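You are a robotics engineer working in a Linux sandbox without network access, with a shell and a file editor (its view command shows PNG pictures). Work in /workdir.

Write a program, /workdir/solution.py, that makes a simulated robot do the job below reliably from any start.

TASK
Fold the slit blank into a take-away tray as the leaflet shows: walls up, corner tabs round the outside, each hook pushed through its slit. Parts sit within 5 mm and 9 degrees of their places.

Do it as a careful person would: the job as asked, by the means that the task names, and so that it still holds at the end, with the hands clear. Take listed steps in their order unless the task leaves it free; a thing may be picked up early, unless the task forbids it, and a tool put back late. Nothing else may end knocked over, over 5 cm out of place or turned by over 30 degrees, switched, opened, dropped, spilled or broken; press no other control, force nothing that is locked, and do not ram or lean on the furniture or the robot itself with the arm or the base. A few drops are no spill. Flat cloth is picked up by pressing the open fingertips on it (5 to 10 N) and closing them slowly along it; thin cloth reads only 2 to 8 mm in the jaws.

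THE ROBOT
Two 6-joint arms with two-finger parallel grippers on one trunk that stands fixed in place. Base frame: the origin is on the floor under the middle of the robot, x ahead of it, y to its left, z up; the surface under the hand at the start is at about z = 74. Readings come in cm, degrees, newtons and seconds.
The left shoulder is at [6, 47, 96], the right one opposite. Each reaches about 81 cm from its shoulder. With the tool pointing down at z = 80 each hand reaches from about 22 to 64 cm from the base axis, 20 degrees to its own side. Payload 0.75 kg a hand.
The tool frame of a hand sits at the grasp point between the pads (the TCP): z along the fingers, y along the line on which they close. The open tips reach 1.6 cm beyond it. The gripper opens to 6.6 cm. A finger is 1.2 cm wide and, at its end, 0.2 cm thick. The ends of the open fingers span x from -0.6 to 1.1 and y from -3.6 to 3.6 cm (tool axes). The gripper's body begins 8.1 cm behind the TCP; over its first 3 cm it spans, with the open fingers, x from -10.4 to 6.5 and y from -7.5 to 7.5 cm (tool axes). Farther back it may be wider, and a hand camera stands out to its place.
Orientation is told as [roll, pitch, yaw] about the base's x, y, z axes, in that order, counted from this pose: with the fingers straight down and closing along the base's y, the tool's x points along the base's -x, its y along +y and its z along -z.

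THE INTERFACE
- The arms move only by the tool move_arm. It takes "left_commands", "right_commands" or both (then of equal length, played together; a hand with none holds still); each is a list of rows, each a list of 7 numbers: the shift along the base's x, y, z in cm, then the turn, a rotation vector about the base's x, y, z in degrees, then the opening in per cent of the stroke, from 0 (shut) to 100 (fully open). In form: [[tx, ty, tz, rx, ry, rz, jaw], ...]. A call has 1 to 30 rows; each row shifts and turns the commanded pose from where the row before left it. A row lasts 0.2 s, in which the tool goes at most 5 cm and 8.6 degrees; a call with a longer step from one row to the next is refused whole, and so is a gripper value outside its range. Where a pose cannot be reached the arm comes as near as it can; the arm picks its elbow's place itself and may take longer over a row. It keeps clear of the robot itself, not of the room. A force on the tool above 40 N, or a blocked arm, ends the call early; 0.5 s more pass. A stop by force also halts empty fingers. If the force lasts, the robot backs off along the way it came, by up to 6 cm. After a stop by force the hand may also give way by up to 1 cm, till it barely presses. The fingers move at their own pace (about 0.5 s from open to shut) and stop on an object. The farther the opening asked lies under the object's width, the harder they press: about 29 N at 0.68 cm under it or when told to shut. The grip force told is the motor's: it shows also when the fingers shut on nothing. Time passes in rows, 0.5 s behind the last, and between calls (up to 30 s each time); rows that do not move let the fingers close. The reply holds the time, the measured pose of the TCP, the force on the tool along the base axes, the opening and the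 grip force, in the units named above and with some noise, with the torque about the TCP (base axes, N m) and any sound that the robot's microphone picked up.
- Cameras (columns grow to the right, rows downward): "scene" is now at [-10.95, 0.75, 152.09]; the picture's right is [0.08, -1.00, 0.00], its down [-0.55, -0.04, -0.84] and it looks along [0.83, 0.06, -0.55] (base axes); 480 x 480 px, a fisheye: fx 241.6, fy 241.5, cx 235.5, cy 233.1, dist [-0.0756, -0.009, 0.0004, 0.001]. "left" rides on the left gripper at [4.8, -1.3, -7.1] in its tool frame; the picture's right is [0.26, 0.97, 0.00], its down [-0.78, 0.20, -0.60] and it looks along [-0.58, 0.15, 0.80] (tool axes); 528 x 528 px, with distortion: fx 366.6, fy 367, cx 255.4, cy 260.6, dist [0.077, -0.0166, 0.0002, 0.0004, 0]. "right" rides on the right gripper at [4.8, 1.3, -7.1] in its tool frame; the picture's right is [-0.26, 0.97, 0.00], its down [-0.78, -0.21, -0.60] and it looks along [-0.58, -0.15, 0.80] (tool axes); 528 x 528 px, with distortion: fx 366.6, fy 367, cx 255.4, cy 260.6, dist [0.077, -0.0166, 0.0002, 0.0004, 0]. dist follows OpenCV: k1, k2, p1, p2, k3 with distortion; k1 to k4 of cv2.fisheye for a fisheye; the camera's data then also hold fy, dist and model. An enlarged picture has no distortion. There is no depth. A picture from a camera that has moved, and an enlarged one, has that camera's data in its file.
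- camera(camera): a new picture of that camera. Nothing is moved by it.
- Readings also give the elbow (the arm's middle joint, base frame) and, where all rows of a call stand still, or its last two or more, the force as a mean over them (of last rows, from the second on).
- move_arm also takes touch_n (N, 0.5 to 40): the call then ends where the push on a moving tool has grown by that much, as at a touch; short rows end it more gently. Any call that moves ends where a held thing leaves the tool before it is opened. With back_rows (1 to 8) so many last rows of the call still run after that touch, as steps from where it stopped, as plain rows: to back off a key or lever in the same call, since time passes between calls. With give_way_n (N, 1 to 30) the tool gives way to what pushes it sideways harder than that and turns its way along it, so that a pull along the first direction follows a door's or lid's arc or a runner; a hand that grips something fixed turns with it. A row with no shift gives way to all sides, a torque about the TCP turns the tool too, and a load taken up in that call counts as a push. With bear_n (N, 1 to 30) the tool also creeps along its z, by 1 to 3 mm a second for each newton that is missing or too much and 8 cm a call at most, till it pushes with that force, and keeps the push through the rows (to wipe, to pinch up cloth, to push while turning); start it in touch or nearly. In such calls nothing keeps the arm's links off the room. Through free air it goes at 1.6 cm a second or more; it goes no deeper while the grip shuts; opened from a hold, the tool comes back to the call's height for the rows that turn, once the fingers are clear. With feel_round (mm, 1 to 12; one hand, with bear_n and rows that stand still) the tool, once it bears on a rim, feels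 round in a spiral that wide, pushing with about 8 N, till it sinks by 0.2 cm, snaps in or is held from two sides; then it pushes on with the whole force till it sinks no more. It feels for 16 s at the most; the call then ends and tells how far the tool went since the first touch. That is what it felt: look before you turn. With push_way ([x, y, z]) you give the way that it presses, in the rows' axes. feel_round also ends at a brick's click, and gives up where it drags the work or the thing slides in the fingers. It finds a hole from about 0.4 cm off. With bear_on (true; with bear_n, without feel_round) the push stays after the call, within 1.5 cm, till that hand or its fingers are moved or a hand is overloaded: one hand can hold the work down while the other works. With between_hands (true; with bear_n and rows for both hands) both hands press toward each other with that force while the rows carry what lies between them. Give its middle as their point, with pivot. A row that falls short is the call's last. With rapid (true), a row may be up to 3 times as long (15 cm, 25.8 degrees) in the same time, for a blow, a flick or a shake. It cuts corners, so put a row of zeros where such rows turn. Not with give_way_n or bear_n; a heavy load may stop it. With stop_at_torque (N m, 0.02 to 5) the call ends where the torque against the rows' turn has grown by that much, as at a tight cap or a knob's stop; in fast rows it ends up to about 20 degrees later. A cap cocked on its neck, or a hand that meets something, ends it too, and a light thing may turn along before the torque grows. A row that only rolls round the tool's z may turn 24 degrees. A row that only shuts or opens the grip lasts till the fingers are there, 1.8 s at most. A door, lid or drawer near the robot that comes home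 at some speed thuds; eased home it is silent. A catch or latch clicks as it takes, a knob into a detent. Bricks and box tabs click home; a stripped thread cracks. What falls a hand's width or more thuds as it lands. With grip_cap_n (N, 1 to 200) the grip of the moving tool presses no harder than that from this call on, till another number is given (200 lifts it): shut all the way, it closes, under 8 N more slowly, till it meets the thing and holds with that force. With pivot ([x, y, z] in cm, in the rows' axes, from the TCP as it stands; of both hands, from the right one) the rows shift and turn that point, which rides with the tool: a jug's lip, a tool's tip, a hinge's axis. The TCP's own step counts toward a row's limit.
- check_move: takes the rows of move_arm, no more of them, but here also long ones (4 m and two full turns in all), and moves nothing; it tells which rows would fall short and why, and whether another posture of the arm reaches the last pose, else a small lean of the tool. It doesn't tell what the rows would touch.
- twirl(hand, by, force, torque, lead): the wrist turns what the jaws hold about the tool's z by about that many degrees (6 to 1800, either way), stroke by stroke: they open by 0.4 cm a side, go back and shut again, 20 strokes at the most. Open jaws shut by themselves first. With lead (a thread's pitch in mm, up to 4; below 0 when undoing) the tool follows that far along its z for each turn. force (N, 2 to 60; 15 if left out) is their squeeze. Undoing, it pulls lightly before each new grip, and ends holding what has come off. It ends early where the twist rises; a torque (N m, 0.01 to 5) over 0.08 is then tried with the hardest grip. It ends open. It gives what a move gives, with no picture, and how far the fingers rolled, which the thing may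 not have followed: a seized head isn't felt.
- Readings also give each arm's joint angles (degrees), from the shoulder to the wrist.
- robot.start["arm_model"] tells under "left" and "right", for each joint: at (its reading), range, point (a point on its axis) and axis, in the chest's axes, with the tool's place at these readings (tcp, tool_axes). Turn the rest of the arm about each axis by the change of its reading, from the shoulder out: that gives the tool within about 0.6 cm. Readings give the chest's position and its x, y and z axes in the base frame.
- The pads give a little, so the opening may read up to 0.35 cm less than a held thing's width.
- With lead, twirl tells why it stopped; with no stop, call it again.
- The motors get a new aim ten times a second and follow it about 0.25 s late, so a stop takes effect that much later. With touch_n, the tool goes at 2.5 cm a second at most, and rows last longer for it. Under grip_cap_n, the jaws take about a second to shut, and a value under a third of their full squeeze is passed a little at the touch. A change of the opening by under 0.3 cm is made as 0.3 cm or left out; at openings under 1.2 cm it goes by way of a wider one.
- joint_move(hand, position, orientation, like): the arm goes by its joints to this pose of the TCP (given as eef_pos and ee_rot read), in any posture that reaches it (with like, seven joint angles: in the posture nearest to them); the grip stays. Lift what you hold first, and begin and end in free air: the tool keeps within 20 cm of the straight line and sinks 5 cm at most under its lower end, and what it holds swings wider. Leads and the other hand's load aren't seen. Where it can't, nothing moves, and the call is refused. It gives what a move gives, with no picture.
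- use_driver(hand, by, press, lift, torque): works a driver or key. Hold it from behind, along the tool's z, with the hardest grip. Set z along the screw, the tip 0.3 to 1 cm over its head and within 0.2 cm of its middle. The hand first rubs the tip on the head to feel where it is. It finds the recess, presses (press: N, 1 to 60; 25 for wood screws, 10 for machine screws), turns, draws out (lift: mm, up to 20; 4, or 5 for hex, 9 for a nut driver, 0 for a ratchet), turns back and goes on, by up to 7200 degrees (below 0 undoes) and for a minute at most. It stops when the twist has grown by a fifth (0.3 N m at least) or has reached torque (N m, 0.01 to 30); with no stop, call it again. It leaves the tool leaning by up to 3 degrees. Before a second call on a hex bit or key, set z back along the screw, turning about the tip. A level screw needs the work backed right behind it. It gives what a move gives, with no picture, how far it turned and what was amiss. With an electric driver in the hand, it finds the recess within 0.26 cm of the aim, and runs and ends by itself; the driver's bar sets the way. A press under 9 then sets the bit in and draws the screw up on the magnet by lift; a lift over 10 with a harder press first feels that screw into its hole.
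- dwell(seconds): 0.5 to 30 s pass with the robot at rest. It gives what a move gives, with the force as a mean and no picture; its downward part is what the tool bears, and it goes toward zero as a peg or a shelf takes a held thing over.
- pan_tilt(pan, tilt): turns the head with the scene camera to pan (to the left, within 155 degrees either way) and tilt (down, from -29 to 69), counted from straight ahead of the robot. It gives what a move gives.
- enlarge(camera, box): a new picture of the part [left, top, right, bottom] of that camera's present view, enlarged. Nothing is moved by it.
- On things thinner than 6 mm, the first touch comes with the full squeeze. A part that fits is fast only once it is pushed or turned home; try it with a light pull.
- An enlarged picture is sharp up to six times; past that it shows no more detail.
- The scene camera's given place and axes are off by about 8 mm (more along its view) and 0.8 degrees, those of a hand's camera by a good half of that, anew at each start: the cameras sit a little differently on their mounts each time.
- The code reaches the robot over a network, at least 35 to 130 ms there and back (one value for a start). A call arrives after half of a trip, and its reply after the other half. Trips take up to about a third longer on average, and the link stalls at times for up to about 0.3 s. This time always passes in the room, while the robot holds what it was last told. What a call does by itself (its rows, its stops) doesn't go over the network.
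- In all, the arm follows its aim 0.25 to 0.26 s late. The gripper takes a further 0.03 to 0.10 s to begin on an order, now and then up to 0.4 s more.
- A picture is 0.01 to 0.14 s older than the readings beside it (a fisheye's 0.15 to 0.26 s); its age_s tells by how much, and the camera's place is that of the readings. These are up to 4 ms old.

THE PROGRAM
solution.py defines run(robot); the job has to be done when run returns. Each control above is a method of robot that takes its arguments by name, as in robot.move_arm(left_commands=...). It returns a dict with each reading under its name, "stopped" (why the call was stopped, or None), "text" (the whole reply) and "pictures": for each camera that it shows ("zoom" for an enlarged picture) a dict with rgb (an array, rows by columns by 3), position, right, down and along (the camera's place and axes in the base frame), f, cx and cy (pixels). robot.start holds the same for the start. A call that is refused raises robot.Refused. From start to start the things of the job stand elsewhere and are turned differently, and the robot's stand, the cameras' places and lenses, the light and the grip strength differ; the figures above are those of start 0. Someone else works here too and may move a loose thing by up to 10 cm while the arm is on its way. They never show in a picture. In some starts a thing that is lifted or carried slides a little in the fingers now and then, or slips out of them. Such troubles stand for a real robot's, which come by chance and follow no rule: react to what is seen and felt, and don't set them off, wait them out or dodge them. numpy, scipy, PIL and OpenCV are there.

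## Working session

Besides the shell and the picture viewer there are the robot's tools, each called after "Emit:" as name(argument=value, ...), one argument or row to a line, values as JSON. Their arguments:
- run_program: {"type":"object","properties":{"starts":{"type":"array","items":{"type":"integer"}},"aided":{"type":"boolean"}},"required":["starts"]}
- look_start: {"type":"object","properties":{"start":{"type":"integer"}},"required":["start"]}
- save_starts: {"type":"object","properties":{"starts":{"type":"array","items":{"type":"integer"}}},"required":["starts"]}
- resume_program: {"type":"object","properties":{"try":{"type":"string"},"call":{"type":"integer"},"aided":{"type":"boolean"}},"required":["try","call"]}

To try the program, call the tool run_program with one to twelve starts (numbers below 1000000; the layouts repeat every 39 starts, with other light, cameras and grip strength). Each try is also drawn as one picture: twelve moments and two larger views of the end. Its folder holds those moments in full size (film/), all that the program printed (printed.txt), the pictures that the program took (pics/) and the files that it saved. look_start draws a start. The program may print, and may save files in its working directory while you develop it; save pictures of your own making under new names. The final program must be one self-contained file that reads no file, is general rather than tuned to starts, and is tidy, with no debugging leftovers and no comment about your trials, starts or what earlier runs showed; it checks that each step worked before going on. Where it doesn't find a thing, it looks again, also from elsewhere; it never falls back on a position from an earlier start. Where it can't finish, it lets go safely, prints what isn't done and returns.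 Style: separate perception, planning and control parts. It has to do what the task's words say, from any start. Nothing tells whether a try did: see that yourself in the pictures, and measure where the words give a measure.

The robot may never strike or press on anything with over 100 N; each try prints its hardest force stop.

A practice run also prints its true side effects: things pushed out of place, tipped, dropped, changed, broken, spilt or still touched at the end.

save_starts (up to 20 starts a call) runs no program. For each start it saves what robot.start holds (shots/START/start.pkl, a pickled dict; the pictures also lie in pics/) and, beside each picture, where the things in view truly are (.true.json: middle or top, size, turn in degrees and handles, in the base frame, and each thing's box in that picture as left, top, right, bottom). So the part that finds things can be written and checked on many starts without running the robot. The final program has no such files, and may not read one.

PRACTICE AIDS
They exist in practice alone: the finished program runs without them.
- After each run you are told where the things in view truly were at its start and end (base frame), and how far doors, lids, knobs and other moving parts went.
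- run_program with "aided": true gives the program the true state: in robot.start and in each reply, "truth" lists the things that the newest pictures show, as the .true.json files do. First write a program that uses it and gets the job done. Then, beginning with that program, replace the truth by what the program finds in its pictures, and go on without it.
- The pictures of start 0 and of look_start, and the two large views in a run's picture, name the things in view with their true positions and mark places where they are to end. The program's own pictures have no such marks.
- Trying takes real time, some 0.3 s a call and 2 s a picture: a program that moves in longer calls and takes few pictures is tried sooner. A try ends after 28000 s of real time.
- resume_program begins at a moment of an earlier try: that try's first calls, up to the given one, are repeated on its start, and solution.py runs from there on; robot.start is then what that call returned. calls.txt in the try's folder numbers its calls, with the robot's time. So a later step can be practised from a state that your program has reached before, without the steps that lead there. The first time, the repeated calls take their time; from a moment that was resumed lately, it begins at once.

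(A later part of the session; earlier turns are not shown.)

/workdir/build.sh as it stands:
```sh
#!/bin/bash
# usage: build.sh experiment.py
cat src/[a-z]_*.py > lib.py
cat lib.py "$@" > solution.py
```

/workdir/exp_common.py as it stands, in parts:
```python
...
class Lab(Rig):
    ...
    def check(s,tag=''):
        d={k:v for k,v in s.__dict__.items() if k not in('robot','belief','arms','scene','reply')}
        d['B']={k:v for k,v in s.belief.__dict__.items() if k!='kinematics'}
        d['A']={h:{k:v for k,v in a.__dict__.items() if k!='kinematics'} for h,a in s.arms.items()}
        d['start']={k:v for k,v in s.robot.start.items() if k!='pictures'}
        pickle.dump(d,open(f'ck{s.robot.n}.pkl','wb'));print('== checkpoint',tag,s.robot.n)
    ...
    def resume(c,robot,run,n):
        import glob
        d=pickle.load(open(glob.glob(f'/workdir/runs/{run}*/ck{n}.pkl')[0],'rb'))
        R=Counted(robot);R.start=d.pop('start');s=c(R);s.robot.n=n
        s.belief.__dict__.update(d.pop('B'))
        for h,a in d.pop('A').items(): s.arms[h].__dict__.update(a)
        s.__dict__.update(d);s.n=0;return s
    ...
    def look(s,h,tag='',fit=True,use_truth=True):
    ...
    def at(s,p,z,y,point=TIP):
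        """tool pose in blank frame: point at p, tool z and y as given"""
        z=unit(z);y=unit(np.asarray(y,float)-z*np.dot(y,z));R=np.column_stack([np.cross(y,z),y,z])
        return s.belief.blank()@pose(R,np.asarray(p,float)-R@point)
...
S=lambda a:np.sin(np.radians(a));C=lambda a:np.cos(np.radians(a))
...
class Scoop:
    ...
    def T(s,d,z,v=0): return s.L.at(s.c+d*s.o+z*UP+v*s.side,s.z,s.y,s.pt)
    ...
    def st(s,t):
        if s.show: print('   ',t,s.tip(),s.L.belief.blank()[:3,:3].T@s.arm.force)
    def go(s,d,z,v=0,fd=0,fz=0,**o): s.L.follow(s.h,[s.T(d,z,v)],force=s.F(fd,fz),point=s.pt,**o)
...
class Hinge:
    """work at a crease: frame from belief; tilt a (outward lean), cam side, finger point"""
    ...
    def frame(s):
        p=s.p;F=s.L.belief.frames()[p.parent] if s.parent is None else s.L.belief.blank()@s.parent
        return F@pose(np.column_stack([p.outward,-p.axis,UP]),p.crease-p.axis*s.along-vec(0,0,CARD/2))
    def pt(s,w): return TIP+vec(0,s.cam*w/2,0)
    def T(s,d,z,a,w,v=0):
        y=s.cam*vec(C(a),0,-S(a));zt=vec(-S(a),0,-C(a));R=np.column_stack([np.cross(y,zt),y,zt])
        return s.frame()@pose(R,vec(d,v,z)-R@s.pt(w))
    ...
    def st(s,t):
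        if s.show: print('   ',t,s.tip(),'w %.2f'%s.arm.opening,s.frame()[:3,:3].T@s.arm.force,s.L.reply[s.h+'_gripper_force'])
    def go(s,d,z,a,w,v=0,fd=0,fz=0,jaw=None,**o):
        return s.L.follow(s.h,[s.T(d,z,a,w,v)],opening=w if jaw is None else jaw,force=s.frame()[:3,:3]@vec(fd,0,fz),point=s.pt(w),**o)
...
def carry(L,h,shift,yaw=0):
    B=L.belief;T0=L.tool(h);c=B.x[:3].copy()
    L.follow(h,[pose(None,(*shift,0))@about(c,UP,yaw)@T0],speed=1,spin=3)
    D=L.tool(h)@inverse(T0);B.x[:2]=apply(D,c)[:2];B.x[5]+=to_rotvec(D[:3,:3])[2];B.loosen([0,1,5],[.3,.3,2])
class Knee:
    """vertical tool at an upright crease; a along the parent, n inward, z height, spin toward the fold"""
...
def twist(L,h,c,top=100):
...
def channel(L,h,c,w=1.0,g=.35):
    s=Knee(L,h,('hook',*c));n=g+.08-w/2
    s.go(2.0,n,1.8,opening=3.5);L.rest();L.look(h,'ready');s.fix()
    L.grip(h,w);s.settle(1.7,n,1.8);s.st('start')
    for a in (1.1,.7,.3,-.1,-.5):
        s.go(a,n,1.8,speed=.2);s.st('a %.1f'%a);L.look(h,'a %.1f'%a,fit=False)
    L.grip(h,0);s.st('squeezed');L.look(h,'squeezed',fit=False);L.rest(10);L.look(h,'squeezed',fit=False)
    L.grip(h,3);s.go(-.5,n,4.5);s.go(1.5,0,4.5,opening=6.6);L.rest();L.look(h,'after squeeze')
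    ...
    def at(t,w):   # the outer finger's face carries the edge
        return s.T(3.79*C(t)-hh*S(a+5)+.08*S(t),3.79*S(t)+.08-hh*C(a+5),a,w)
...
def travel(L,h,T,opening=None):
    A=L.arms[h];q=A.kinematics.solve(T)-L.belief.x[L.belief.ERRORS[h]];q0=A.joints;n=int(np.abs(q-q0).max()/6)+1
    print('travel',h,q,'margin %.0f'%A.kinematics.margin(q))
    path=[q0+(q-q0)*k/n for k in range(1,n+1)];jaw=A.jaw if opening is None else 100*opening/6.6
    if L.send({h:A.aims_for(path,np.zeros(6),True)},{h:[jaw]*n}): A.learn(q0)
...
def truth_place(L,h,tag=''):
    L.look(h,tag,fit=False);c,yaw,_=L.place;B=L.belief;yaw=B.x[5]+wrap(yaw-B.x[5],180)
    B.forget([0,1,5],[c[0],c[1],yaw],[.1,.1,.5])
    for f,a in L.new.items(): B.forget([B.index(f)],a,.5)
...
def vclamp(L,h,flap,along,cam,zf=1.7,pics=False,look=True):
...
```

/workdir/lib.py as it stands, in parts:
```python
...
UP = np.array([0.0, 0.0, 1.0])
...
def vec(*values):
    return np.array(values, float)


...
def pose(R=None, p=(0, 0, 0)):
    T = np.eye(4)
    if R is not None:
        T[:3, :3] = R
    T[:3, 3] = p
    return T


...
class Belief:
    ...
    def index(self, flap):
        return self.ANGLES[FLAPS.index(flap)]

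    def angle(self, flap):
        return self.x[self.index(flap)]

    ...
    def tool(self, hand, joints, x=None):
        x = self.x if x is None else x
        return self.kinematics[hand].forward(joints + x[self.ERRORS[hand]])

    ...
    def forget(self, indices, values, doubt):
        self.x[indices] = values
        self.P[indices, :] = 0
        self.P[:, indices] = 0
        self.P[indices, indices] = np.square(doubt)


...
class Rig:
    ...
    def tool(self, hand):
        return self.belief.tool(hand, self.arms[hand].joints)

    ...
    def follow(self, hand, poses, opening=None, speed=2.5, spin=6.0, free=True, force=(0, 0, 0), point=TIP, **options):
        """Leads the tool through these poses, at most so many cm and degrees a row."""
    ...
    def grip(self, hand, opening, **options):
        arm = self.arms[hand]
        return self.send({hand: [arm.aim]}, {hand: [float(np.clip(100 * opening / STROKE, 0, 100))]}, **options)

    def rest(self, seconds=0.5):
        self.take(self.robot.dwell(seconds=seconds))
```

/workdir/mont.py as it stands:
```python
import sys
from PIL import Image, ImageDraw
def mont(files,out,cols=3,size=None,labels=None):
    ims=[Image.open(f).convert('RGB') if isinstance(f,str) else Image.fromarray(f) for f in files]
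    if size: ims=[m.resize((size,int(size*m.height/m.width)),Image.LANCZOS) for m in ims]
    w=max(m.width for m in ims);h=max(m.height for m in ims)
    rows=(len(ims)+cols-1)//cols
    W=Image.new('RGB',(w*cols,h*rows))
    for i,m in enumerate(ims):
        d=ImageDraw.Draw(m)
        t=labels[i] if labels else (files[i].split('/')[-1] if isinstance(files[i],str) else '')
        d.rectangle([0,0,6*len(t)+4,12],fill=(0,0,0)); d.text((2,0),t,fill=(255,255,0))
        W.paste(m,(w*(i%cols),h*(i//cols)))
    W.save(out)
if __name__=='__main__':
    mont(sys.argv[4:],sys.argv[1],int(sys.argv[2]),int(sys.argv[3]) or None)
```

View /workdir/runs/044_start2/film.png

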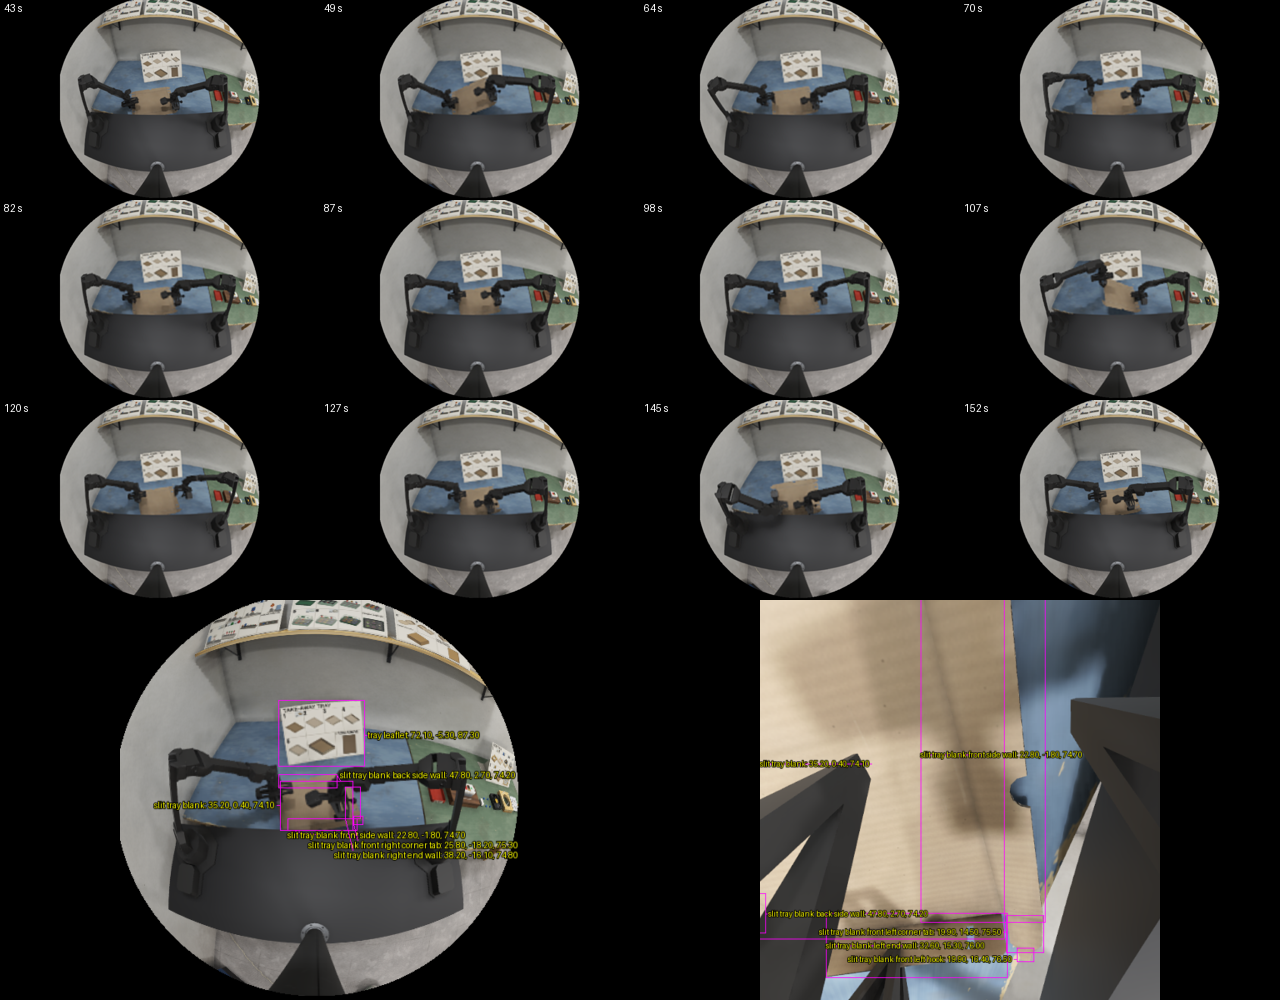

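```bash
cd /workdir && python3 mont.py m0.png 3 500 runs/004_start0/pics/00[3-8]_zoom.png
```

```text
(no output)
```

View /workdir/m0.png

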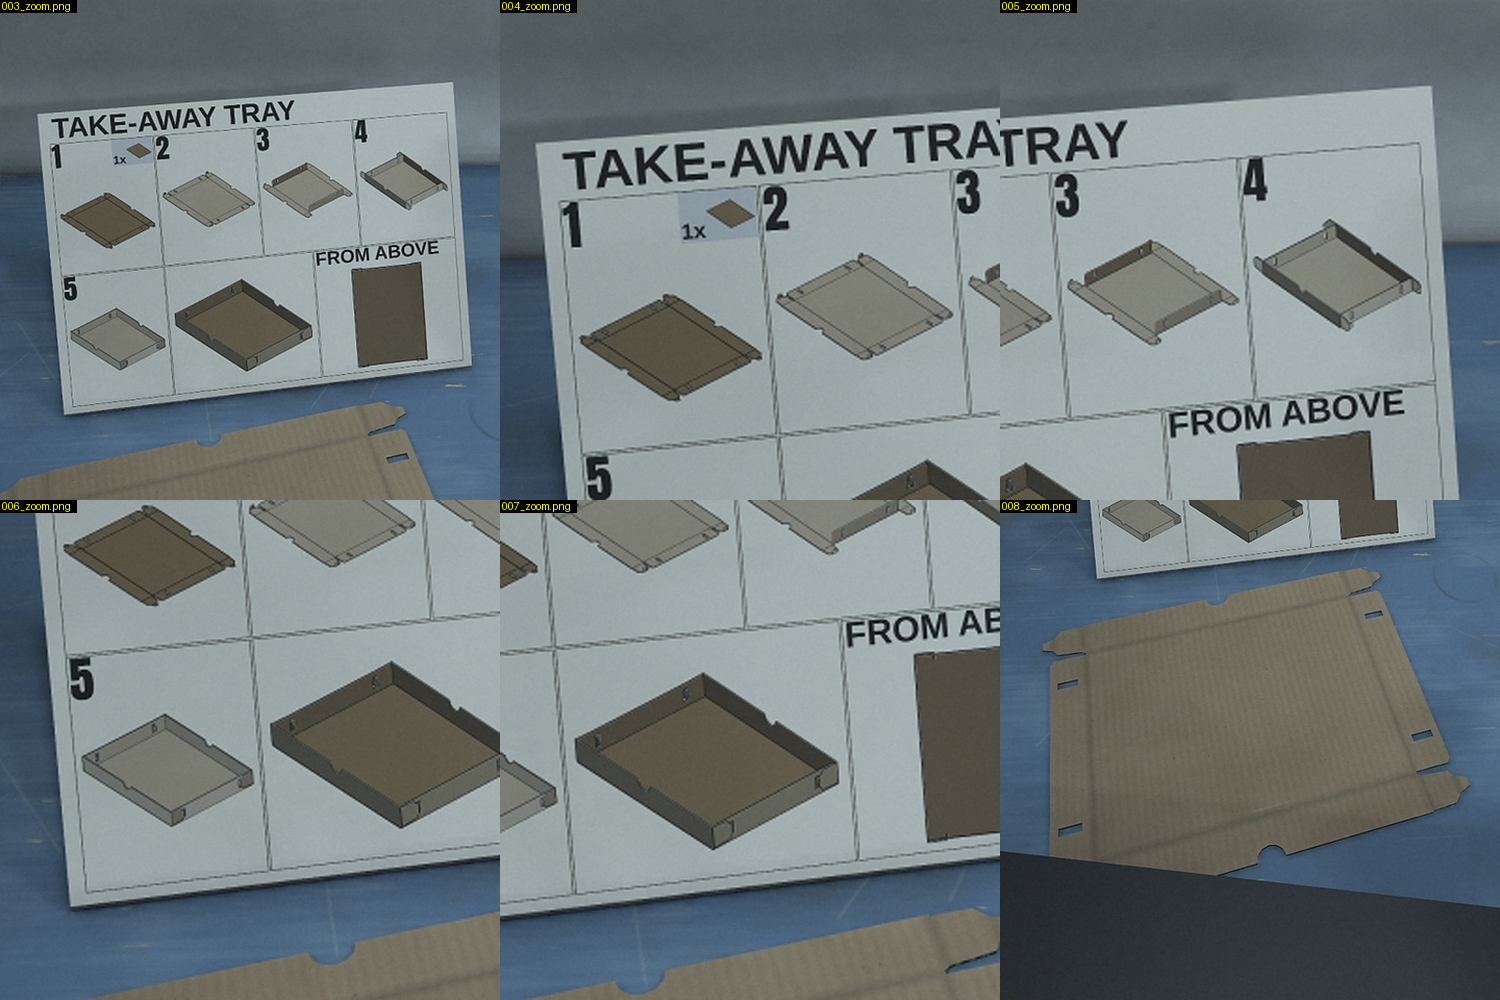

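```bash
cd /workdir && cat >> exp_common.py <<'EOF'
def overfold(L,h,flap,along,cam,top=160,a=12,r=2.9,dwell=2,w=6.59,pics=True):
    s=Hinge(L,h,flap,along,cam);t0=L.belief.angle(flap)
    s.go(3.79*C(t0)+1.2,6,a,w);L.rest();L.look(h,'before overfold');t0=L.belief.angle(flap)
    def spot(t):
        if t<90-a-6:
            deep=1.1;return 3.79*C(t)+.08*S(t)-deep*S(a+5),max(.3,3.79*S(t)+.08-deep*C(a+5))
        return r*C(t)+.08*S(t),.08+r*S(t)-.08*C(t)
    d,z=spot(t0);s.go(3.79*C(t0)+1.0,z+.8,a,w);s.go(d+1.0,z,a,w);s.st('beside')
    R=s.frame()[:3,:3]
    for lo,hi in ((t0,90),(90,top)):
        L.follow(h,[s.T(*spot(t),a,w) for t in np.linspace(lo,hi,int((hi-lo)/6)+2)],free=False,point=s.pt(w),force=R@vec(-S(hi),0,C(hi))*2.5);s.st('to %d'%hi)
        if hi==top: L.rest(dwell)
        if pics: L.look(h,'at %d'%hi,fit=False)
    L.follow(h,[s.T(*spot(t),a,w) for t in np.linspace(top,75,8)]+[s.T(2,5.5,a,w)],free=False);L.rest();L.look(h,'released',fit=False)
    for f,x in L.new.items(): L.belief.forget([L.belief.index(f)],x,.5)
    return s
def unclamp(L,h):
    L.grip(h,4.5);T=L.tool(h);L.follow(h,[pose(None,(0,0,5))@T],free=False);L.grip(h,6.6)
EOF
cat > e17.py <<'EOF'
def run(robot):
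    L=Lab.resume(robot,'044',103)
    carry(L,'left',(1.5,0),-8);truth_place(L,'left','carried')
    travel(L,'right',L.at((16,0,8),-UP,(1,0,0)))
    overfold(L,'right',('end',1),0,1,top=160);L.check('overfolded')
    L.rest(10);L.look('right','later',fit=False)
    vclamp(L,'right',('end',1),0,1,look=True);L.check('clamped')
    unclamp(L,'left');truth_place(L,'left','unclamped')
    overfold(L,'left',('end',-1),0,1,top=172,dwell=.5);L.check('overfolded')
EOF
./build.sh exp_common.py e17.py
```

```text
(no output)
```

Emit:
resume_program(
  try="044_start2",
  call=103,
  aided=true,
)

```text
start 2: the program ran to its end; ended at 216 s after 43 calls; force stops 0; side effects: hooked tray right is still touched; picture: runs/045_start2/film.png
truly, at the start (base frame, cm): slit tray blank middle [35.3, 4.4, 74.1], turned -80.0 degrees; slit tray blank right end wall middle [38.3, -12.2, 74.1], turned to 0.0 degrees (shut 90.0, open 0.0); slit tray blank front right corner tab middle [25.5, -14.4, 74.1], turned to 0.0 degrees (shut 90.0, open 0.0); slit tray blank left end wall middle [32.4, 21.1, 74.1], turned to 0.0 degrees (shut 90.0, open 0.0); slit tray blank front side wall middle [22.8, 2.2, 74.1], turned to 0.0 degrees (shut 90.0, open 0.0); slit tray blank back left corner tab middle [45.1, 23.3, 74.1], turned to 0.0 degrees (shut 90.0, open 0.0); slit tray blank back right corner tab middle [51.0, -9.9, 74.1], turned to 0.0 degrees (shut 90.0, open 0.0); slit tray blank back left hook middle [44.7, 25.4, 74.1], turned to 0.0 degrees (shut 90.0, open 0.0); slit tray blank back right hook middle [51.4, -12.0, 74.1], turned to 0.0 degrees (shut 90.0, open 0.0); slit tray blank back side wall middle [47.9, 6.7, 74.1], turned to 0.0 degrees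 (shut 90.0, open 0.0); tray leaflet middle [72.1, -5.3, 87.3], turned -78.0 degrees
truly, at the end (base frame, cm): slit tray blank middle [37.1, 0.3, 74.1], turned -87.0 degrees; slit tray blank right end wall middle [37.8, -14.7, 76.0], turned to 90.1 degrees (shut 90.0, open 0.0); slit tray blank left end wall middle [36.3, 15.2, 76.0], turned to 94.7 degrees (shut 90.0, open 0.0); slit tray blank front right corner tab middle [25.3, -17.0, 75.3], turned to 24.1 degrees (shut 90.0, open 0.0); slit tray blank front left corner tab middle [23.6, 16.3, 75.5], turned to 30.8 degrees (shut 90.0, open 0.0); slit tray blank back left corner tab middle [49.1, 17.7, 74.8], turned to 23.1 degrees (shut 90.0, open 0.0); slit tray blank back left hook middle [49.0, 19.7, 75.6], turned to 1.4 degrees (shut 90.0, open 0.0); slit tray blank front side wall middle [24.4, -0.3, 74.7], turned to 17.5 degrees (shut 90.0, open 0.0); slit tray blank back side wall middle [49.8, 1.0, 74.2], turned to 1.4 degrees (shut 90.0, open 0.0); tray leaflet middle [72.1, -5.3, 87.3], turned -78.0 degrees
truly, parts that move: slit tray blank right end wall turns from 90 (shut) to 0 (open) degrees: 0 at the start, 0 to 159.2 on the way, 90.1 at the end; slit tray blank front right corner tab turns from 90 (shut) to 0 (open) degrees: 0 at the start, 0 to 48.9 on the way, 24.1 at the end; slit tray blank left end wall turns from 90 (shut) to 0 (open) degrees: 0 at the start, 0 to 172 on the way, 94.7 at the end; slit tray blank front side wall turns from 90 (shut) to 0 (open) degrees: 0 at the start, 0 to 35.9 on the way, 17.5 at the end; slit tray blank back left corner tab turns from 90 (shut) to 0 (open) degrees: 0 at the start, 0 to 23.3 on the way, 23.1 at the end; slit tray blank back right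 corner tab turns from 90 (shut) to 0 (open) degrees: 0 at the start, 0 to 48.3 on the way, 24.8 at the end; slit tray blank back left hook turns from 90 (shut) to 0 (open) degrees: 0 at the start, 0 to 1.5 on the way, 1.4 at the end; slit tray blank back right hook turns from 90 (shut) to 0 (open) degrees: 0 at the start, 0 to 2.7 on the way, 1.5 at the end
carried E-=87 S-=18 T+-=24 H--=1 T--=31 E+=22 S+=1 ([36.8, 0.2, 74.1], -87.0, 0)
travel right [  44.74   26.97   95.96    0.39   57.23 -133.88] margin 41
before overfold right 124 0.80 corr [-0.09 -0.02  0.14 -0.21  0.32 -0.41] tip [16.46 -0.13  6.94] E-=87 E+=22 H+-=2 T+-=24 S+=1 S-=18 ([36.8, 0.2, 74.1], -87.0, 0)
    beside [4.16 0.46 0.  ] w 6.55 [ 5.21 -5.49  3.9 ] 0.1
    to 90 [0.4  2.91 0.2 ] w 6.61 [10.39 -7.68  2.8 ] 0.3
at 90 E-=88 E+=78 T+-=24 H+-=2 S-=18 S+=1 ([37.0, 0.4, 74.1], -87.0, 0)
    to 160 [-2.5   1.16  0.2 ] w 6.55 [ 7.61 -5.43  6.6 ] 0.2
at 160 E-=88 E+=159 T+-=24 S-=18 S+=1 ([37.0, 0.4, 74.1], -87.0, 0)
released E-=88 E+=90 H+-=2 T+-=24 S+=1 S-=18 ([37.0, 0.4, 74.1], -87.0, 0)
== checkpoint overfolded 119
later E-=88 E+=90 H+-=2 T+-=24 S+=1 S-=18 ([37.0, 0.4, 74.1], -87.0, 0)
clamp right 120 0.77 corr [ 0.09 -0.16  0.12 -0.07  0.25  0.3 ] tip [15.25  0.12  6.02] E-=88 E+=90 H+-=2 T+-=24 S+=1 S-=18 ([37.0, 0.4, 74.1], -87.0, 0)
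    clamp from 90 -0.08998647065601283 1.6999999999999997 -0.034347918297849944
    beside [0.68 1.62 0.  ] w 1.57 [-1.25  2.67  3.  ] 0.1
    closing [-0.03  1.62 -0.01] w 0.11 [-2.5   1.94  3.2 ] 26.6
    closing [-0.04  1.62 -0.01] w 0.11 [-2.56  2.55  2.6 ] 26.3
== checkpoint clamped 129
unclamped E+=90 E-=51 T+-=24 H+-=2 H-+=1 T-+=23 S-=18 S+=1 ([37.0, 0.4, 74.1], -87.0, 0)
before overfold left 83 0.87 corr [ 0.01  0.05 -0.    0.22  0.04  0.2 ] tip [-15.45   0.06   6.71] E+=90 E-=51 T+-=24 H+-=1 H-+=1 T-+=23 S-=18 S+=1 ([37.0, 0.4, 74.1], -87.0, 0)
    beside [3.19 1.91 0.03] w 6.57 [5.12 6.15 3.9 ] 0.1
    to 90 [ 0.12  2.91 -0.08] w 6.61 [10.99  7.35  1.8 ] 0.6
at 90 E+=90 E-=88 T+-=24 H+-=1 T-+=23 H-+=1 S+=1 S-=18 ([37.1, 0.4, 74.2], -87.0, 0)
    to 172 [-2.7   0.58 -0.1 ] w 6.61 [8.48 5.27 8.7 ] 0.7
at 172 E+=90 E-=172 T+-=24 H+-=1 T-+=23 H-+=1 S+=1 S-=18 ([37.1, 0.3, 74.1], -87.0, 0)
released E+=90 E-=95 T+-=24 H+-=1 T-+=23 H-+=1 S-=18 S+=1 ([37.1, 0.3, 74.1], -87.0, 0)
== checkpoint overfolded 146
```

```bash
cd /workdir && cat > e18.py <<'EOF'
def run(robot):
    L=Lab.resume(robot,'045',146)
    travel(L,'left',L.at((-8,-11.5,8),-UP,(0,1,0)))
    unclamp(L,'right')
    vclamp(L,'left',('side',-1),-8,-1,pics=False);truth_place(L,'right','clamped');L.check('clamped')
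    s=Knee(L,'right',('hook',1,-1));travel(L,'right',s.T(2,1,8))
    twist(L,'right',(1,-1));L.check('twisted')
    channel(L,'right',(1,-1));L.check('hooked')
EOF
./build.sh exp_common.py e18.py
```

```text
(no output)
```

Emit:
resume_program(
  try="045_start2",
  call=146,
  aided=true,
)

```text
start 2: the program crashed; ended at 232 s after 12 calls; force stops 0; side effects: none; picture: runs/046_start2/film.png
truly, at the start (base frame, cm): slit tray blank middle [35.3, 4.4, 74.1], turned -80.0 degrees; slit tray blank right end wall middle [38.3, -12.2, 74.1], turned to 0.0 degrees (shut 90.0, open 0.0); slit tray blank front right corner tab middle [25.5, -14.4, 74.1], turned to 0.0 degrees (shut 90.0, open 0.0); slit tray blank left end wall middle [32.4, 21.1, 74.1], turned to 0.0 degrees (shut 90.0, open 0.0); slit tray blank front side wall middle [22.8, 2.2, 74.1], turned to 0.0 degrees (shut 90.0, open 0.0); slit tray blank back left corner tab middle [45.1, 23.3, 74.1], turned to 0.0 degrees (shut 90.0, open 0.0); slit tray blank back right corner tab middle [51.0, -9.9, 74.1], turned to 0.0 degrees (shut 90.0, open 0.0); slit tray blank back left hook middle [44.7, 25.4, 74.1], turned to 0.0 degrees (shut 90.0, open 0.0); slit tray blank back right hook middle [51.4, -12.0, 74.1], turned to 0.0 degrees (shut 90.0, open 0.0); slit tray blank back side wall middle [47.9, 6.7, 74.1], turned to 0.0 degrees (shut 90.0, open 0.0); tray leaflet middle [72.1, -5.3, 87.3], turned -78.0 degrees
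truly, at the end (base frame, cm): slit tray blank middle [38.0, 0.2, 74.1], turned -87.0 degrees; slit tray blank right end wall middle [38.8, -14.8, 76.0], turned to 89.8 degrees (shut 90.0, open 0.0); slit tray blank front side wall middle [25.3, -0.5, 74.7], turned to 17.6 degrees (shut 90.0, open 0.0); slit tray blank front left corner tab middle [24.5, 16.1, 75.5], turned to 30.8 degrees (shut 90.0, open 0.0); slit tray blank front right hook middle [26.6, -19.1, 76.2], turned to 1.4 degrees (shut 90.0, open 0.0); slit tray blank front right corner tab middle [26.2, -17.1, 75.3], turned to 24.1 degrees (shut 90.0, open 0.0); slit tray blank back side wall middle [50.7, 0.9, 74.2], turned to 1.3 degrees (shut 90.0, open 0.0); tray leaflet middle [72.1, -5.3, 87.3], turned -78.0 degrees
truly, parts that move: slit tray blank right end wall turns from 90 (shut) to 0 (open) degrees: 0 at the start, 0 to 159.2 on the way, 89.8 at the end; slit tray blank front right corner tab turns from 90 (shut) to 0 (open) degrees: 0 at the start, 0 to 24.1 on the way, 24.1 at the end; slit tray blank left end wall turns from 90 (shut) to 0 (open) degrees: 0 at the start, 0 to 172 on the way, 94.7 at the end; slit tray blank front side wall turns from 90 (shut) to 0 (open) degrees: 0 at the start, 0 to 17.6 on the way, 17.6 at the end; slit tray blank back left corner tab turns from 90 (shut) to 0 (open) degrees: 0 at the start, 0 to 23.1 on the way, 23.1 at the end; slit tray blank back right corner tab turns from 90 (shut) to 0 (open) degrees: 0 at the start, 0 to 0 on the way, 0 at the end; slit tray blank back left hook turns from 90 (shut) to 0 (open) degrees: 0 at the start, 0 to 1.4 on the way, 1.4 at the end; slit tray blank back right hook turns from 90 (shut) to 0 (open)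 degrees: 0 at the start, 0 to 0 on the way, 0 at the end
travel left [ 64.65  26.96  96.11  -1.32  58.1  -22.65] margin 43
clamp left 209 0.78 corr [-0.28 -0.33 -0.    0.15  0.08 -0.17] tip [ -7.58 -13.41   6.  ] E+=90 S-=18 T--=31 H--=1 H+-=1 T+-=24 E-=95 S+=1 ([37.1, 0.3, 74.1], -87.0, 0)
    clamp from 17 1.7481381144956696 0.1499999999999999 3.5845680094108237
CUT None ["left hand out of reach, approached as far as the arm can: row 1 (row 1: the arm would meet the robot's body; short by 0.5 cm and 0.0 degrees)"]
    beside [ 4.21  0.68 -0.04] w 5.17 [-1.11  1.96  3.4 ] 0.0
CUT None ["left hand out of reach, approached as far as the arm can: row 1 (row 1: the arm would meet the robot's body; short by 0.5 cm and 1.0 degrees)"]
    closing [ 3.56  0.48 -0.07] w 3.56 [ 1.74 -5.49  3.7 ] 0.2
    closing [0.21 2.07 0.54] w 0.00 [ 4.46 -9.13  2.1 ] 18.5
Traceback (most recent call last):
  File "solution.py", line 1288, in run
    vclamp(L,'left',('side',-1),-8,-1,pics=False);truth_place(L,'right','clamped');L.check('clamped')
    ~~~~~~^^^^^^^^^^^^^^^^^^^^^^^^^^^^^^^^^^^^^^^
  File "solution.py", line 1264, in vclamp
    if A.opening<.05 or A.opening>.4: raise Trouble('no clamp')
                                      ^^^^^^^^^^^^^^^^^^^^^^^^^
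<run_path>.Trouble: no clamp
```

```bash
cd /workdir && cat > e18.py <<'EOF'
def run(robot):
    L=Lab.resume(robot,'045',146)
    carry(L,'right',(2.5,0));truth_place(L,'left','carried')
    travel(L,'left',L.at((-8,-11.5,8),-UP,(0,1,0)))
    unclamp(L,'right')
    vclamp(L,'left',('side',-1),-8,-1,pics=False);truth_place(L,'right','clamped');L.check('clamped')
    s=Knee(L,'right',('hook',1,-1));travel(L,'right',s.T(2,1,8))
    twist(L,'right',(1,-1));L.check('twisted')
    channel(L,'right',(1,-1));L.check('hooked')
EOF
./build.sh exp_common.py e18.py
```

```text
(no output)
```

Emit:
resume_program(
  try="045_start2",
  call=146,
  aided=true,
)

```text
start 2: the program crashed; ended at 234 s after 14 calls; force stops 0; side effects: none; picture: runs/047_start2/film.png
truly, at the start (base frame, cm): slit tray blank middle [35.3, 4.4, 74.1], turned -80.0 degrees; slit tray blank right end wall middle [38.3, -12.2, 74.1], turned to 0.0 degrees (shut 90.0, open 0.0); slit tray blank front right corner tab middle [25.5, -14.4, 74.1], turned to 0.0 degrees (shut 90.0, open 0.0); slit tray blank left end wall middle [32.4, 21.1, 74.1], turned to 0.0 degrees (shut 90.0, open 0.0); slit tray blank front side wall middle [22.8, 2.2, 74.1], turned to 0.0 degrees (shut 90.0, open 0.0); slit tray blank back left corner tab middle [45.1, 23.3, 74.1], turned to 0.0 degrees (shut 90.0, open 0.0); slit tray blank back right corner tab middle [51.0, -9.9, 74.1], turned to 0.0 degrees (shut 90.0, open 0.0); slit tray blank back left hook middle [44.7, 25.4, 74.1], turned to 0.0 degrees (shut 90.0, open 0.0); slit tray blank back right hook middle [51.4, -12.0, 74.1], turned to 0.0 degrees (shut 90.0, open 0.0); slit tray blank back side wall middle [47.9, 6.7,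 74.1], turned to 0.0 degrees (shut 90.0, open 0.0); tray leaflet middle [72.1, -5.3, 87.3], turned -78.0 degrees
truly, at the end (base frame, cm): slit tray blank middle [40.3, 0.2, 74.1], turned -87.0 degrees; slit tray blank right end wall middle [41.0, -14.8, 76.0], turned to 89.8 degrees (shut 90.0, open 0.0); slit tray blank front side wall middle [27.6, -0.4, 74.7], turned to 17.3 degrees (shut 90.0, open 0.0); slit tray blank front right hook middle [28.9, -19.1, 76.2], turned to 1.4 degrees (shut 90.0, open 0.0); slit tray blank front right corner tab middle [28.5, -17.1, 75.3], turned to 24.1 degrees (shut 90.0, open 0.0); slit tray blank back side wall middle [53.0, 0.8, 74.2], turned to 1.3 degrees (shut 90.0, open 0.0); tray leaflet middle [72.1, -5.3, 87.3], turned -78.0 degrees
truly, parts that move: slit tray blank right end wall turns from 90 (shut) to 0 (open) degrees: 0 at the start, 0 to 90.1 on the way, 89.8 at the end; slit tray blank front right corner tab turns from 90 (shut) to 0 (open) degrees: 0 at the start, 0 to 24.1 on the way, 24.1 at the end; slit tray blank left end wall turns from 90 (shut) to 0 (open) degrees: 0 at the start, 0 to 94.7 on the way, 94.6 at the end; slit tray blank front side wall turns from 90 (shut) to 0 (open) degrees: 0 at the start, 0 to 17.5 on the way, 17.3 at the end; slit tray blank back left corner tab turns from 90 (shut) to 0 (open) degrees: 0 at the start, 0 to 23.1 on the way, 23 at the end; slit tray blank back right corner tab turns from 90 (shut) to 0 (open) degrees: 0 at the start, 0 to 0 on the way, 0 at the end; slit tray blank back left hook turns from 90 (shut) to 0 (open) degrees: 0 at the start, 0 to 1.4 on the way, 1.4 at the end; slit tray blank back right hook turns from 90 (shut) to 0 (open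) degrees: 0 at the start, 0 to 0 on the way, 0 at the end
carried E+=90 E-=95 T+-=24 T--=31 T-+=23 H-+=1 S-=18 S+=1 ([39.5, 0.3, 74.1], -87.0, 0)
travel left [ 61.86  28.92  92.66  -1.32  59.6  -25.37] margin 41
clamp left 214 0.93 corr [-0.19 -0.38 -0.03  0.17  0.09 -0.33] tip [ -7.46 -13.31   6.03] E+=90 S-=18 T--=31 H+-=1 T+-=24 E-=95 S+=1 ([39.5, 0.3, 74.1], -87.0, 0)
    clamp from 17 1.748198989185841 0.1499999999999999 3.5847027689725146
    beside [4.37 0.2  0.11] w 5.17 [ 2.62 -3.73  4.1 ] 0.0
    closing [3.43 0.19 0.21] w 3.60 [ 4.09 -8.41  3.6 ] 1.3
    closing [ 0.24  1.68 -0.06] w 0.00 [  5.41 -10.18   2.1 ] 20.2
Traceback (most recent call last):
  File "solution.py", line 1289, in run
    vclamp(L,'left',('side',-1),-8,-1,pics=False);truth_place(L,'right','clamped');L.check('clamped')
    ~~~~~~^^^^^^^^^^^^^^^^^^^^^^^^^^^^^^^^^^^^^^^
  File "solution.py", line 1264, in vclamp
    if A.opening<.05 or A.opening>.4: raise Trouble('no clamp')
                                      ^^^^^^^^^^^^^^^^^^^^^^^^^
<run_path>.Trouble: no clamp
```

```bash
cd /workdir && cat > e18.py <<'EOF'
def run(robot):
    L=Lab.resume(robot,'045',146)
    carry(L,'right',(2.5,0));truth_place(L,'left','carried')
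    travel(L,'left',L.at((-8,-11.5,8),-UP,(0,1,0)))
    vclamp(L,'left',('side',-1),-8,-1,pics=True)
    unclamp(L,'right');truth_place(L,'right','clamped');L.check('clamped')
    s=Knee(L,'right',('hook',1,-1));travel(L,'right',s.T(2,1,8))
    twist(L,'right',(1,-1));L.check('twisted')
    channel(L,'right',(1,-1));L.check('hooked')
EOF
./build.sh exp_common.py e18.py
```

```text
(no output)
```

Emit:
resume_program(
  try="045_start2",
  call=146,
  aided=true,
)

```text
start 2: the program crashed; ended at 232 s after 17 calls; force stops 0; side effects: hooked tray right is still touched; picture: runs/048_start2/film.png
truly, at the start (base frame, cm): slit tray blank middle [35.3, 4.4, 74.1], turned -80.0 degrees; slit tray blank right end wall middle [38.3, -12.2, 74.1], turned to 0.0 degrees (shut 90.0, open 0.0); slit tray blank front right corner tab middle [25.5, -14.4, 74.1], turned to 0.0 degrees (shut 90.0, open 0.0); slit tray blank left end wall middle [32.4, 21.1, 74.1], turned to 0.0 degrees (shut 90.0, open 0.0); slit tray blank front side wall middle [22.8, 2.2, 74.1], turned to 0.0 degrees (shut 90.0, open 0.0); slit tray blank back left corner tab middle [45.1, 23.3, 74.1], turned to 0.0 degrees (shut 90.0, open 0.0); slit tray blank back right corner tab middle [51.0, -9.9, 74.1], turned to 0.0 degrees (shut 90.0, open 0.0); slit tray blank back left hook middle [44.7, 25.4, 74.1], turned to 0.0 degrees (shut 90.0, open 0.0); slit tray blank back right hook middle [51.4, -12.0, 74.1], turned to 0.0 degrees (shut 90.0, open 0.0); slit tray blank back side wall middle [47.9, 6.7, 74.1], turned to 0.0 degrees (shut 90.0, open 0.0); tray leaflet middle [72.1, -5.3, 87.3], turned -78.0 degrees
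truly, at the end (base frame, cm): slit tray blank middle [40.0, 0.1, 74.1], turned -88.0 degrees; slit tray blank right end wall middle [40.6, -14.9, 76.0], turned to 90.2 degrees (shut 90.0, open 0.0); slit tray blank front side wall middle [27.3, -0.4, 74.7], turned to 17.5 degrees (shut 90.0, open 0.0); slit tray blank back side wall middle [52.7, 0.6, 74.2], turned to 1.3 degrees (shut 90.0, open 0.0); tray leaflet middle [72.1, -5.3, 87.3], turned -78.0 degrees
truly, parts that move: slit tray blank right end wall turns from 90 (shut) to 0 (open) degrees: 0 at the start, 0 to 90.2 on the way, 90.2 at the end; slit tray blank front right corner tab turns from 90 (shut) to 0 (open) degrees: 0 at the start, 0 to 24.1 on the way, 24.1 at the end; slit tray blank left end wall turns from 90 (shut) to 0 (open) degrees: 0 at the start, 0 to 94.7 on the way, 94.7 at the end; slit tray blank front side wall turns from 90 (shut) to 0 (open) degrees: 0 at the start, 0 to 17.6 on the way, 17.5 at the end; slit tray blank back left corner tab turns from 90 (shut) to 0 (open) degrees: 0 at the start, 0 to 23.1 on the way, 23 at the end; slit tray blank back right corner tab turns from 90 (shut) to 0 (open) degrees: 0 at the start, 0 to 0 on the way, 0 at the end; slit tray blank back left hook turns from 90 (shut) to 0 (open) degrees: 0 at the start, 0 to 1.4 on the way, 1.4 at the end; slit tray blank back right hook turns from 90 (shut) to 0 (open) degrees: 0 at the start, 0 to 0 on the way, 0 at the end
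carried E+=90 E-=95 T+-=24 T--=31 T-+=23 H-+=1 S-=18 S+=1 ([39.4, 0.3, 74.1], -87.0, 0)
travel left [ 61.98  28.84  92.79  -1.32  59.54 -25.26] margin 41
clamp left 189 0.89 corr [-0.26 -0.34 -0.01  0.15  0.   -0.41] tip [ -7.48 -13.42   6.05] E+=90 S-=18 T--=31 T+-=24 H+-=1 E-=95 S+=1 ([39.5, 0.3, 74.1], -87.0, 0)
    clamp from 17 1.7480404646178296 0.1499999999999999 3.5843518731523725
    beside [ 4.37  0.27 -0.05] w 5.15 [  6.05 -11.31   8.2 ] 0.1
    closing [3.49 0.22 0.1 ] w 3.60 [ 2.58 -6.64  6.8 ] 1.3
closing E+=90 S-=18 T--=31 T+-=24 E-=95 S+=1 ([39.6, 0.2, 74.1], -87.0, 0)
    closing [2.94 1.32 0.06] w 1.33 [-0.4   0.02 -6.2 ] 0.1
closing E+=90 S-=18 T--=31 T+-=24 E-=95 S+=1 ([40.0, 0.1, 74.1], -88.0, 0)
    closing [ 1.73  1.55 -0.09] w 1.03 [ 4.65 -9.14  1.7 ] 0.1
closing E+=90 S-=18 T--=31 T+-=24 E-=95 S+=1 ([40.0, 0.1, 74.1], -88.0, 0)
    closing [ 0.15  1.53 -0.01] w 0.00 [ 5.24 -9.47  1.7 ] 20.5
closing E+=90 S-=18 T--=31 T+-=24 E-=95 S+=1 ([40.0, 0.1, 74.1], -88.0, 0)
Traceback (most recent call last):
  File "solution.py", line 1288, in run
    vclamp(L,'left',('side',-1),-8,-1,pics=True)
    ~~~~~~^^^^^^^^^^^^^^^^^^^^^^^^^^^^^^^^^^^^^^
  File "solution.py", line 1264, in vclamp
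    if A.opening<.05 or A.opening>.4: raise Trouble('no clamp')
                                      ^^^^^^^^^^^^^^^^^^^^^^^^^
<run_path>.Trouble: no clamp
```

```bash
cd /workdir && cat >> exp_common.py <<'EOF'
def shove(L,h,flap,along,cam,top=88,a=20,pre=.7,w=6.59,pics=True,dwell=1):
    s=Hinge(L,h,flap,along,cam);t0=L.belief.angle(flap)
    s.go(3.79*C(t0)+1.2,6,a,w);s.go(3.79*C(t0)+1.2,2.5,a,w);L.rest();L.look(h,'before shove');t0=L.belief.angle(flap)
    def spot(t):
        ez=3.79*S(t)+.08;z=max(.2,ez-1.4);deep=(ez-z)/C(a+5)
        if t<85-a: return 3.79*C(t)+.08*S(t)-deep*S(a+5)-np.interp(t,[30,60],[pre,0]),z
        return z/np.tan(np.radians(t))+.08,z
    d,z=spot(t0);s.go(3.79*C(t0)+.8,z+.6,a,w);s.go(d+pre+.6,z,a,w);s.st('beside')
    R=s.frame()[:3,:3]
    for lo,hi in ((t0,t0+1),(t0+1,35),(35,60),(60,top)):
        L.follow(h,[s.T(*spot(t),a,w) for t in np.linspace(lo,hi,int((hi-lo)/5)+2)],free=False,speed=.3,point=s.pt(w),force=R@vec(-S(hi),0,C(hi))*2.5);s.st('to %d'%hi)
        if hi==top: L.rest(dwell)
        if pics: L.look(h,'at %d'%hi,fit=False)
    L.follow(h,[s.T(*spot(t),a,w) for t in np.linspace(top,45,5)]+[s.T(4,5.5,a,w)],free=False);L.rest();L.look(h,'released',fit=False)
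    for f,x in L.new.items(): L.belief.forget([L.belief.index(f)],x,.5)
    return s
EOF
cat > e18.py <<'EOF'
def run(robot):
    L=Lab.resume(robot,'045',146)
    carry(L,'right',(3.5,0));truth_place(L,'left','carried')
    travel(L,'left',L.at((-8,-11.5,8),-UP,(0,1,0)))
    shove(L,'left',('side',-1),-4,-1);L.check('shoved')
    vclamp(L,'left',('side',-1),-4,-1,pics=False)
    unclamp(L,'right');truth_place(L,'right','clamped');L.check('clamped')
    s=Knee(L,'right',('hook',1,-1));travel(L,'right',s.T(2,1,8))
    twist(L,'right',(1,-1));L.check('twisted')
    channel(L,'right',(1,-1));L.check('hooked')
EOF
./build.sh exp_common.py e18.py
```

```text
(no output)
```

Emit:
resume_program(
  try="045_start2",
  call=146,
  aided=true,
)

```text
start 2: the program crashed; ended at 250 s after 29 calls; force stops 0; side effects: hooked tray right is still touched; hooked tray front is still touched; picture: runs/049_start2/film.png
truly, at the start (base frame, cm): slit tray blank middle [35.3, 4.4, 74.1], turned -80.0 degrees; slit tray blank right end wall middle [38.3, -12.2, 74.1], turned to 0.0 degrees (shut 90.0, open 0.0); slit tray blank front right corner tab middle [25.5, -14.4, 74.1], turned to 0.0 degrees (shut 90.0, open 0.0); slit tray blank left end wall middle [32.4, 21.1, 74.1], turned to 0.0 degrees (shut 90.0, open 0.0); slit tray blank front side wall middle [22.8, 2.2, 74.1], turned to 0.0 degrees (shut 90.0, open 0.0); slit tray blank back left corner tab middle [45.1, 23.3, 74.1], turned to 0.0 degrees (shut 90.0, open 0.0); slit tray blank back right corner tab middle [51.0, -9.9, 74.1], turned to 0.0 degrees (shut 90.0, open 0.0); slit tray blank back left hook middle [44.7, 25.4, 74.1], turned to 0.0 degrees (shut 90.0, open 0.0); slit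 tray blank back right hook middle [51.4, -12.0, 74.1], turned to 0.0 degrees (shut 90.0, open 0.0); slit tray blank back side wall middle [47.9, 6.7, 74.1], turned to 0.0 degrees (shut 90.0, open 0.0); tray leaflet middle [72.1, -5.3, 87.3], turned -78.0 degrees
truly, at the end (base frame, cm): slit tray blank middle [41.2, 0.0, 74.1], turned -88.0 degrees; slit tray blank right end wall middle [41.8, -15.0, 76.0], turned to 90.2 degrees (shut 90.0, open 0.0); slit tray blank front side wall middle [29.6, -0.4, 75.9], turned to 68.1 degrees (shut 90.0, open 0.0); slit tray blank front right hook middle [31.7, -19.0, 76.5], turned to 1.4 degrees (shut 90.0, open 0.0); slit tray blank front right corner tab middle [30.8, -17.1, 76.2], turned to 24.1 degrees (shut 90.0, open 0.0); slit tray blank back side wall middle [54.0, 0.5, 74.2], turned to 1.3 degrees (shut 90.0, open 0.0); tray leaflet middle [72.1, -5.3, 87.3], turned -78.0 degrees
truly, parts that move: slit tray blank right end wall turns from 90 (shut) to 0 (open) degrees: 0 at the start, 0 to 97.4 on the way, 90.2 at the end; slit tray blank front right corner tab turns from 90 (shut) to 0 (open) degrees: 0 at the start, 0 to 24.1 on the way, 24.1 at the end; slit tray blank left end wall turns from 90 (shut) to 0 (open) degrees: 0 at the start, 0 to 94.7 on the way, 94.7 at the end; slit tray blank front side wall turns from 90 (shut) to 0 (open) degrees: 0 at the start, 0 to 68.1 on the way, 68.1 at the end; slit tray blank back left corner tab turns from 90 (shut) to 0 (open) degrees: 0 at the start, 0 to 23.1 on the way, 23 at the end; slit tray blank back right corner tab turns from 90 (shut) to 0 (open) degrees: 0 at the start, 0 to 24.8 on the way, 24.7 at the end; slit tray blank back left hook turns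 from 90 (shut) to 0 (open) degrees: 0 at the start, 0 to 1.4 on the way, 1.4 at the end; slit tray blank back right hook turns from 90 (shut) to 0 (open) degrees: 0 at the start, 0 to 0 on the way, 0 at the end
carried E+=90 E-=95 T--=31 T+-=24 T-+=23 H-+=1 S-=17 S+=1 ([40.4, 0.4, 74.1], -87.0, 0)
travel left [ 60.81  29.49  91.65  -1.32  60.04 -26.42] margin 41
before shove left 160 0.92 corr [-0.08 -0.02 -0.32 -0.51 -0.13 -0.64] tip [ -4.02 -12.56   3.26] E+=90 S-=17 T+-=24 H+-=1 T--=31 E-=95 S+=1 ([40.4, 0.4, 74.1], -87.0, 0)
    beside [ 3.7   0.18 -0.08] w 6.57 [  4.33 -10.75   4.2 ] 0.1
    to 18 [2.39 0.31 0.21] w 6.61 [ 4.24 -8.74  2.2 ] 0.7
at 18 E+=90 S-=17 T+-=24 T--=31 E-=95 S+=1 ([41.2, 0.0, 74.2], -88.0, 0)
    to 35 [1.87 1.02 0.08] w 6.61 [ 1.5   0.02 -7.6 ] 1.2
at 35 E+=93 S-=17 T+-=24 H+-=1 T--=31 E-=95 S+=1 ([41.7, -0.1, 74.8], -90.0, 2)
    to 60 [ 1.16  2.03 -0.01] w 6.61 [ 2.64 -1.24 -7.2 ] 0.7
at 60 E+=96 S-=17 T+-=24 H+-=1 T--=31 T++=25 E-=95 S+=1 ([42.2, -0.3, 75.6], -91.0, 6)
    to 88 [ 0.18  2.46 -0.11] w 6.61 [ 5.67 -8.22  3.2 ] 0.8
at 88 E+=97 S-=17 T+-=24 H+-=1 T--=31 T++=25 E-=95 S+=1 ([43.1, -0.6, 76.0], -94.0, 7)
released E+=90 S-=17 T+-=24 H+-=1 T--=31 E-=95 S+=1 ([41.1, 0.1, 74.1], -88.0, 0)
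== checkpoint shoved 167
clamp left 178 0.88 corr [-1.02 -0.2   0.18  0.07  0.67  0.84] tip [ -3.83 -14.05   6.12] E+=90 S-=17 T+-=24 H+-=1 T--=31 E-=95 S+=1 ([41.0, 0.1, 74.1], -88.0, 0)
    clamp from 17 1.748363409476344 0.1499999999999999 3.5850668294799415
    beside [4.37 0.14 0.05] w 5.17 [0.64 0.76 3.3 ] 0.2
    closing [3.63 0.12 0.1 ] w 3.78 [-3.15  8.09  7.6 ] 5.0
    closing [1.22 2.16 0.35] w 0.56 [  8.79 -12.92   9.4 ] 18.2
Traceback (most recent call last):
  File "solution.py", line 1305, in run
    vclamp(L,'left',('side',-1),-4,-1,pics=False)
    ~~~~~~^^^^^^^^^^^^^^^^^^^^^^^^^^^^^^^^^^^^^^^
  File "solution.py", line 1264, in vclamp
    if A.opening<.05 or A.opening>.4: raise Trouble('no clamp')
                                      ^^^^^^^^^^^^^^^^^^^^^^^^^
<run_path>.Trouble: no clamp
```

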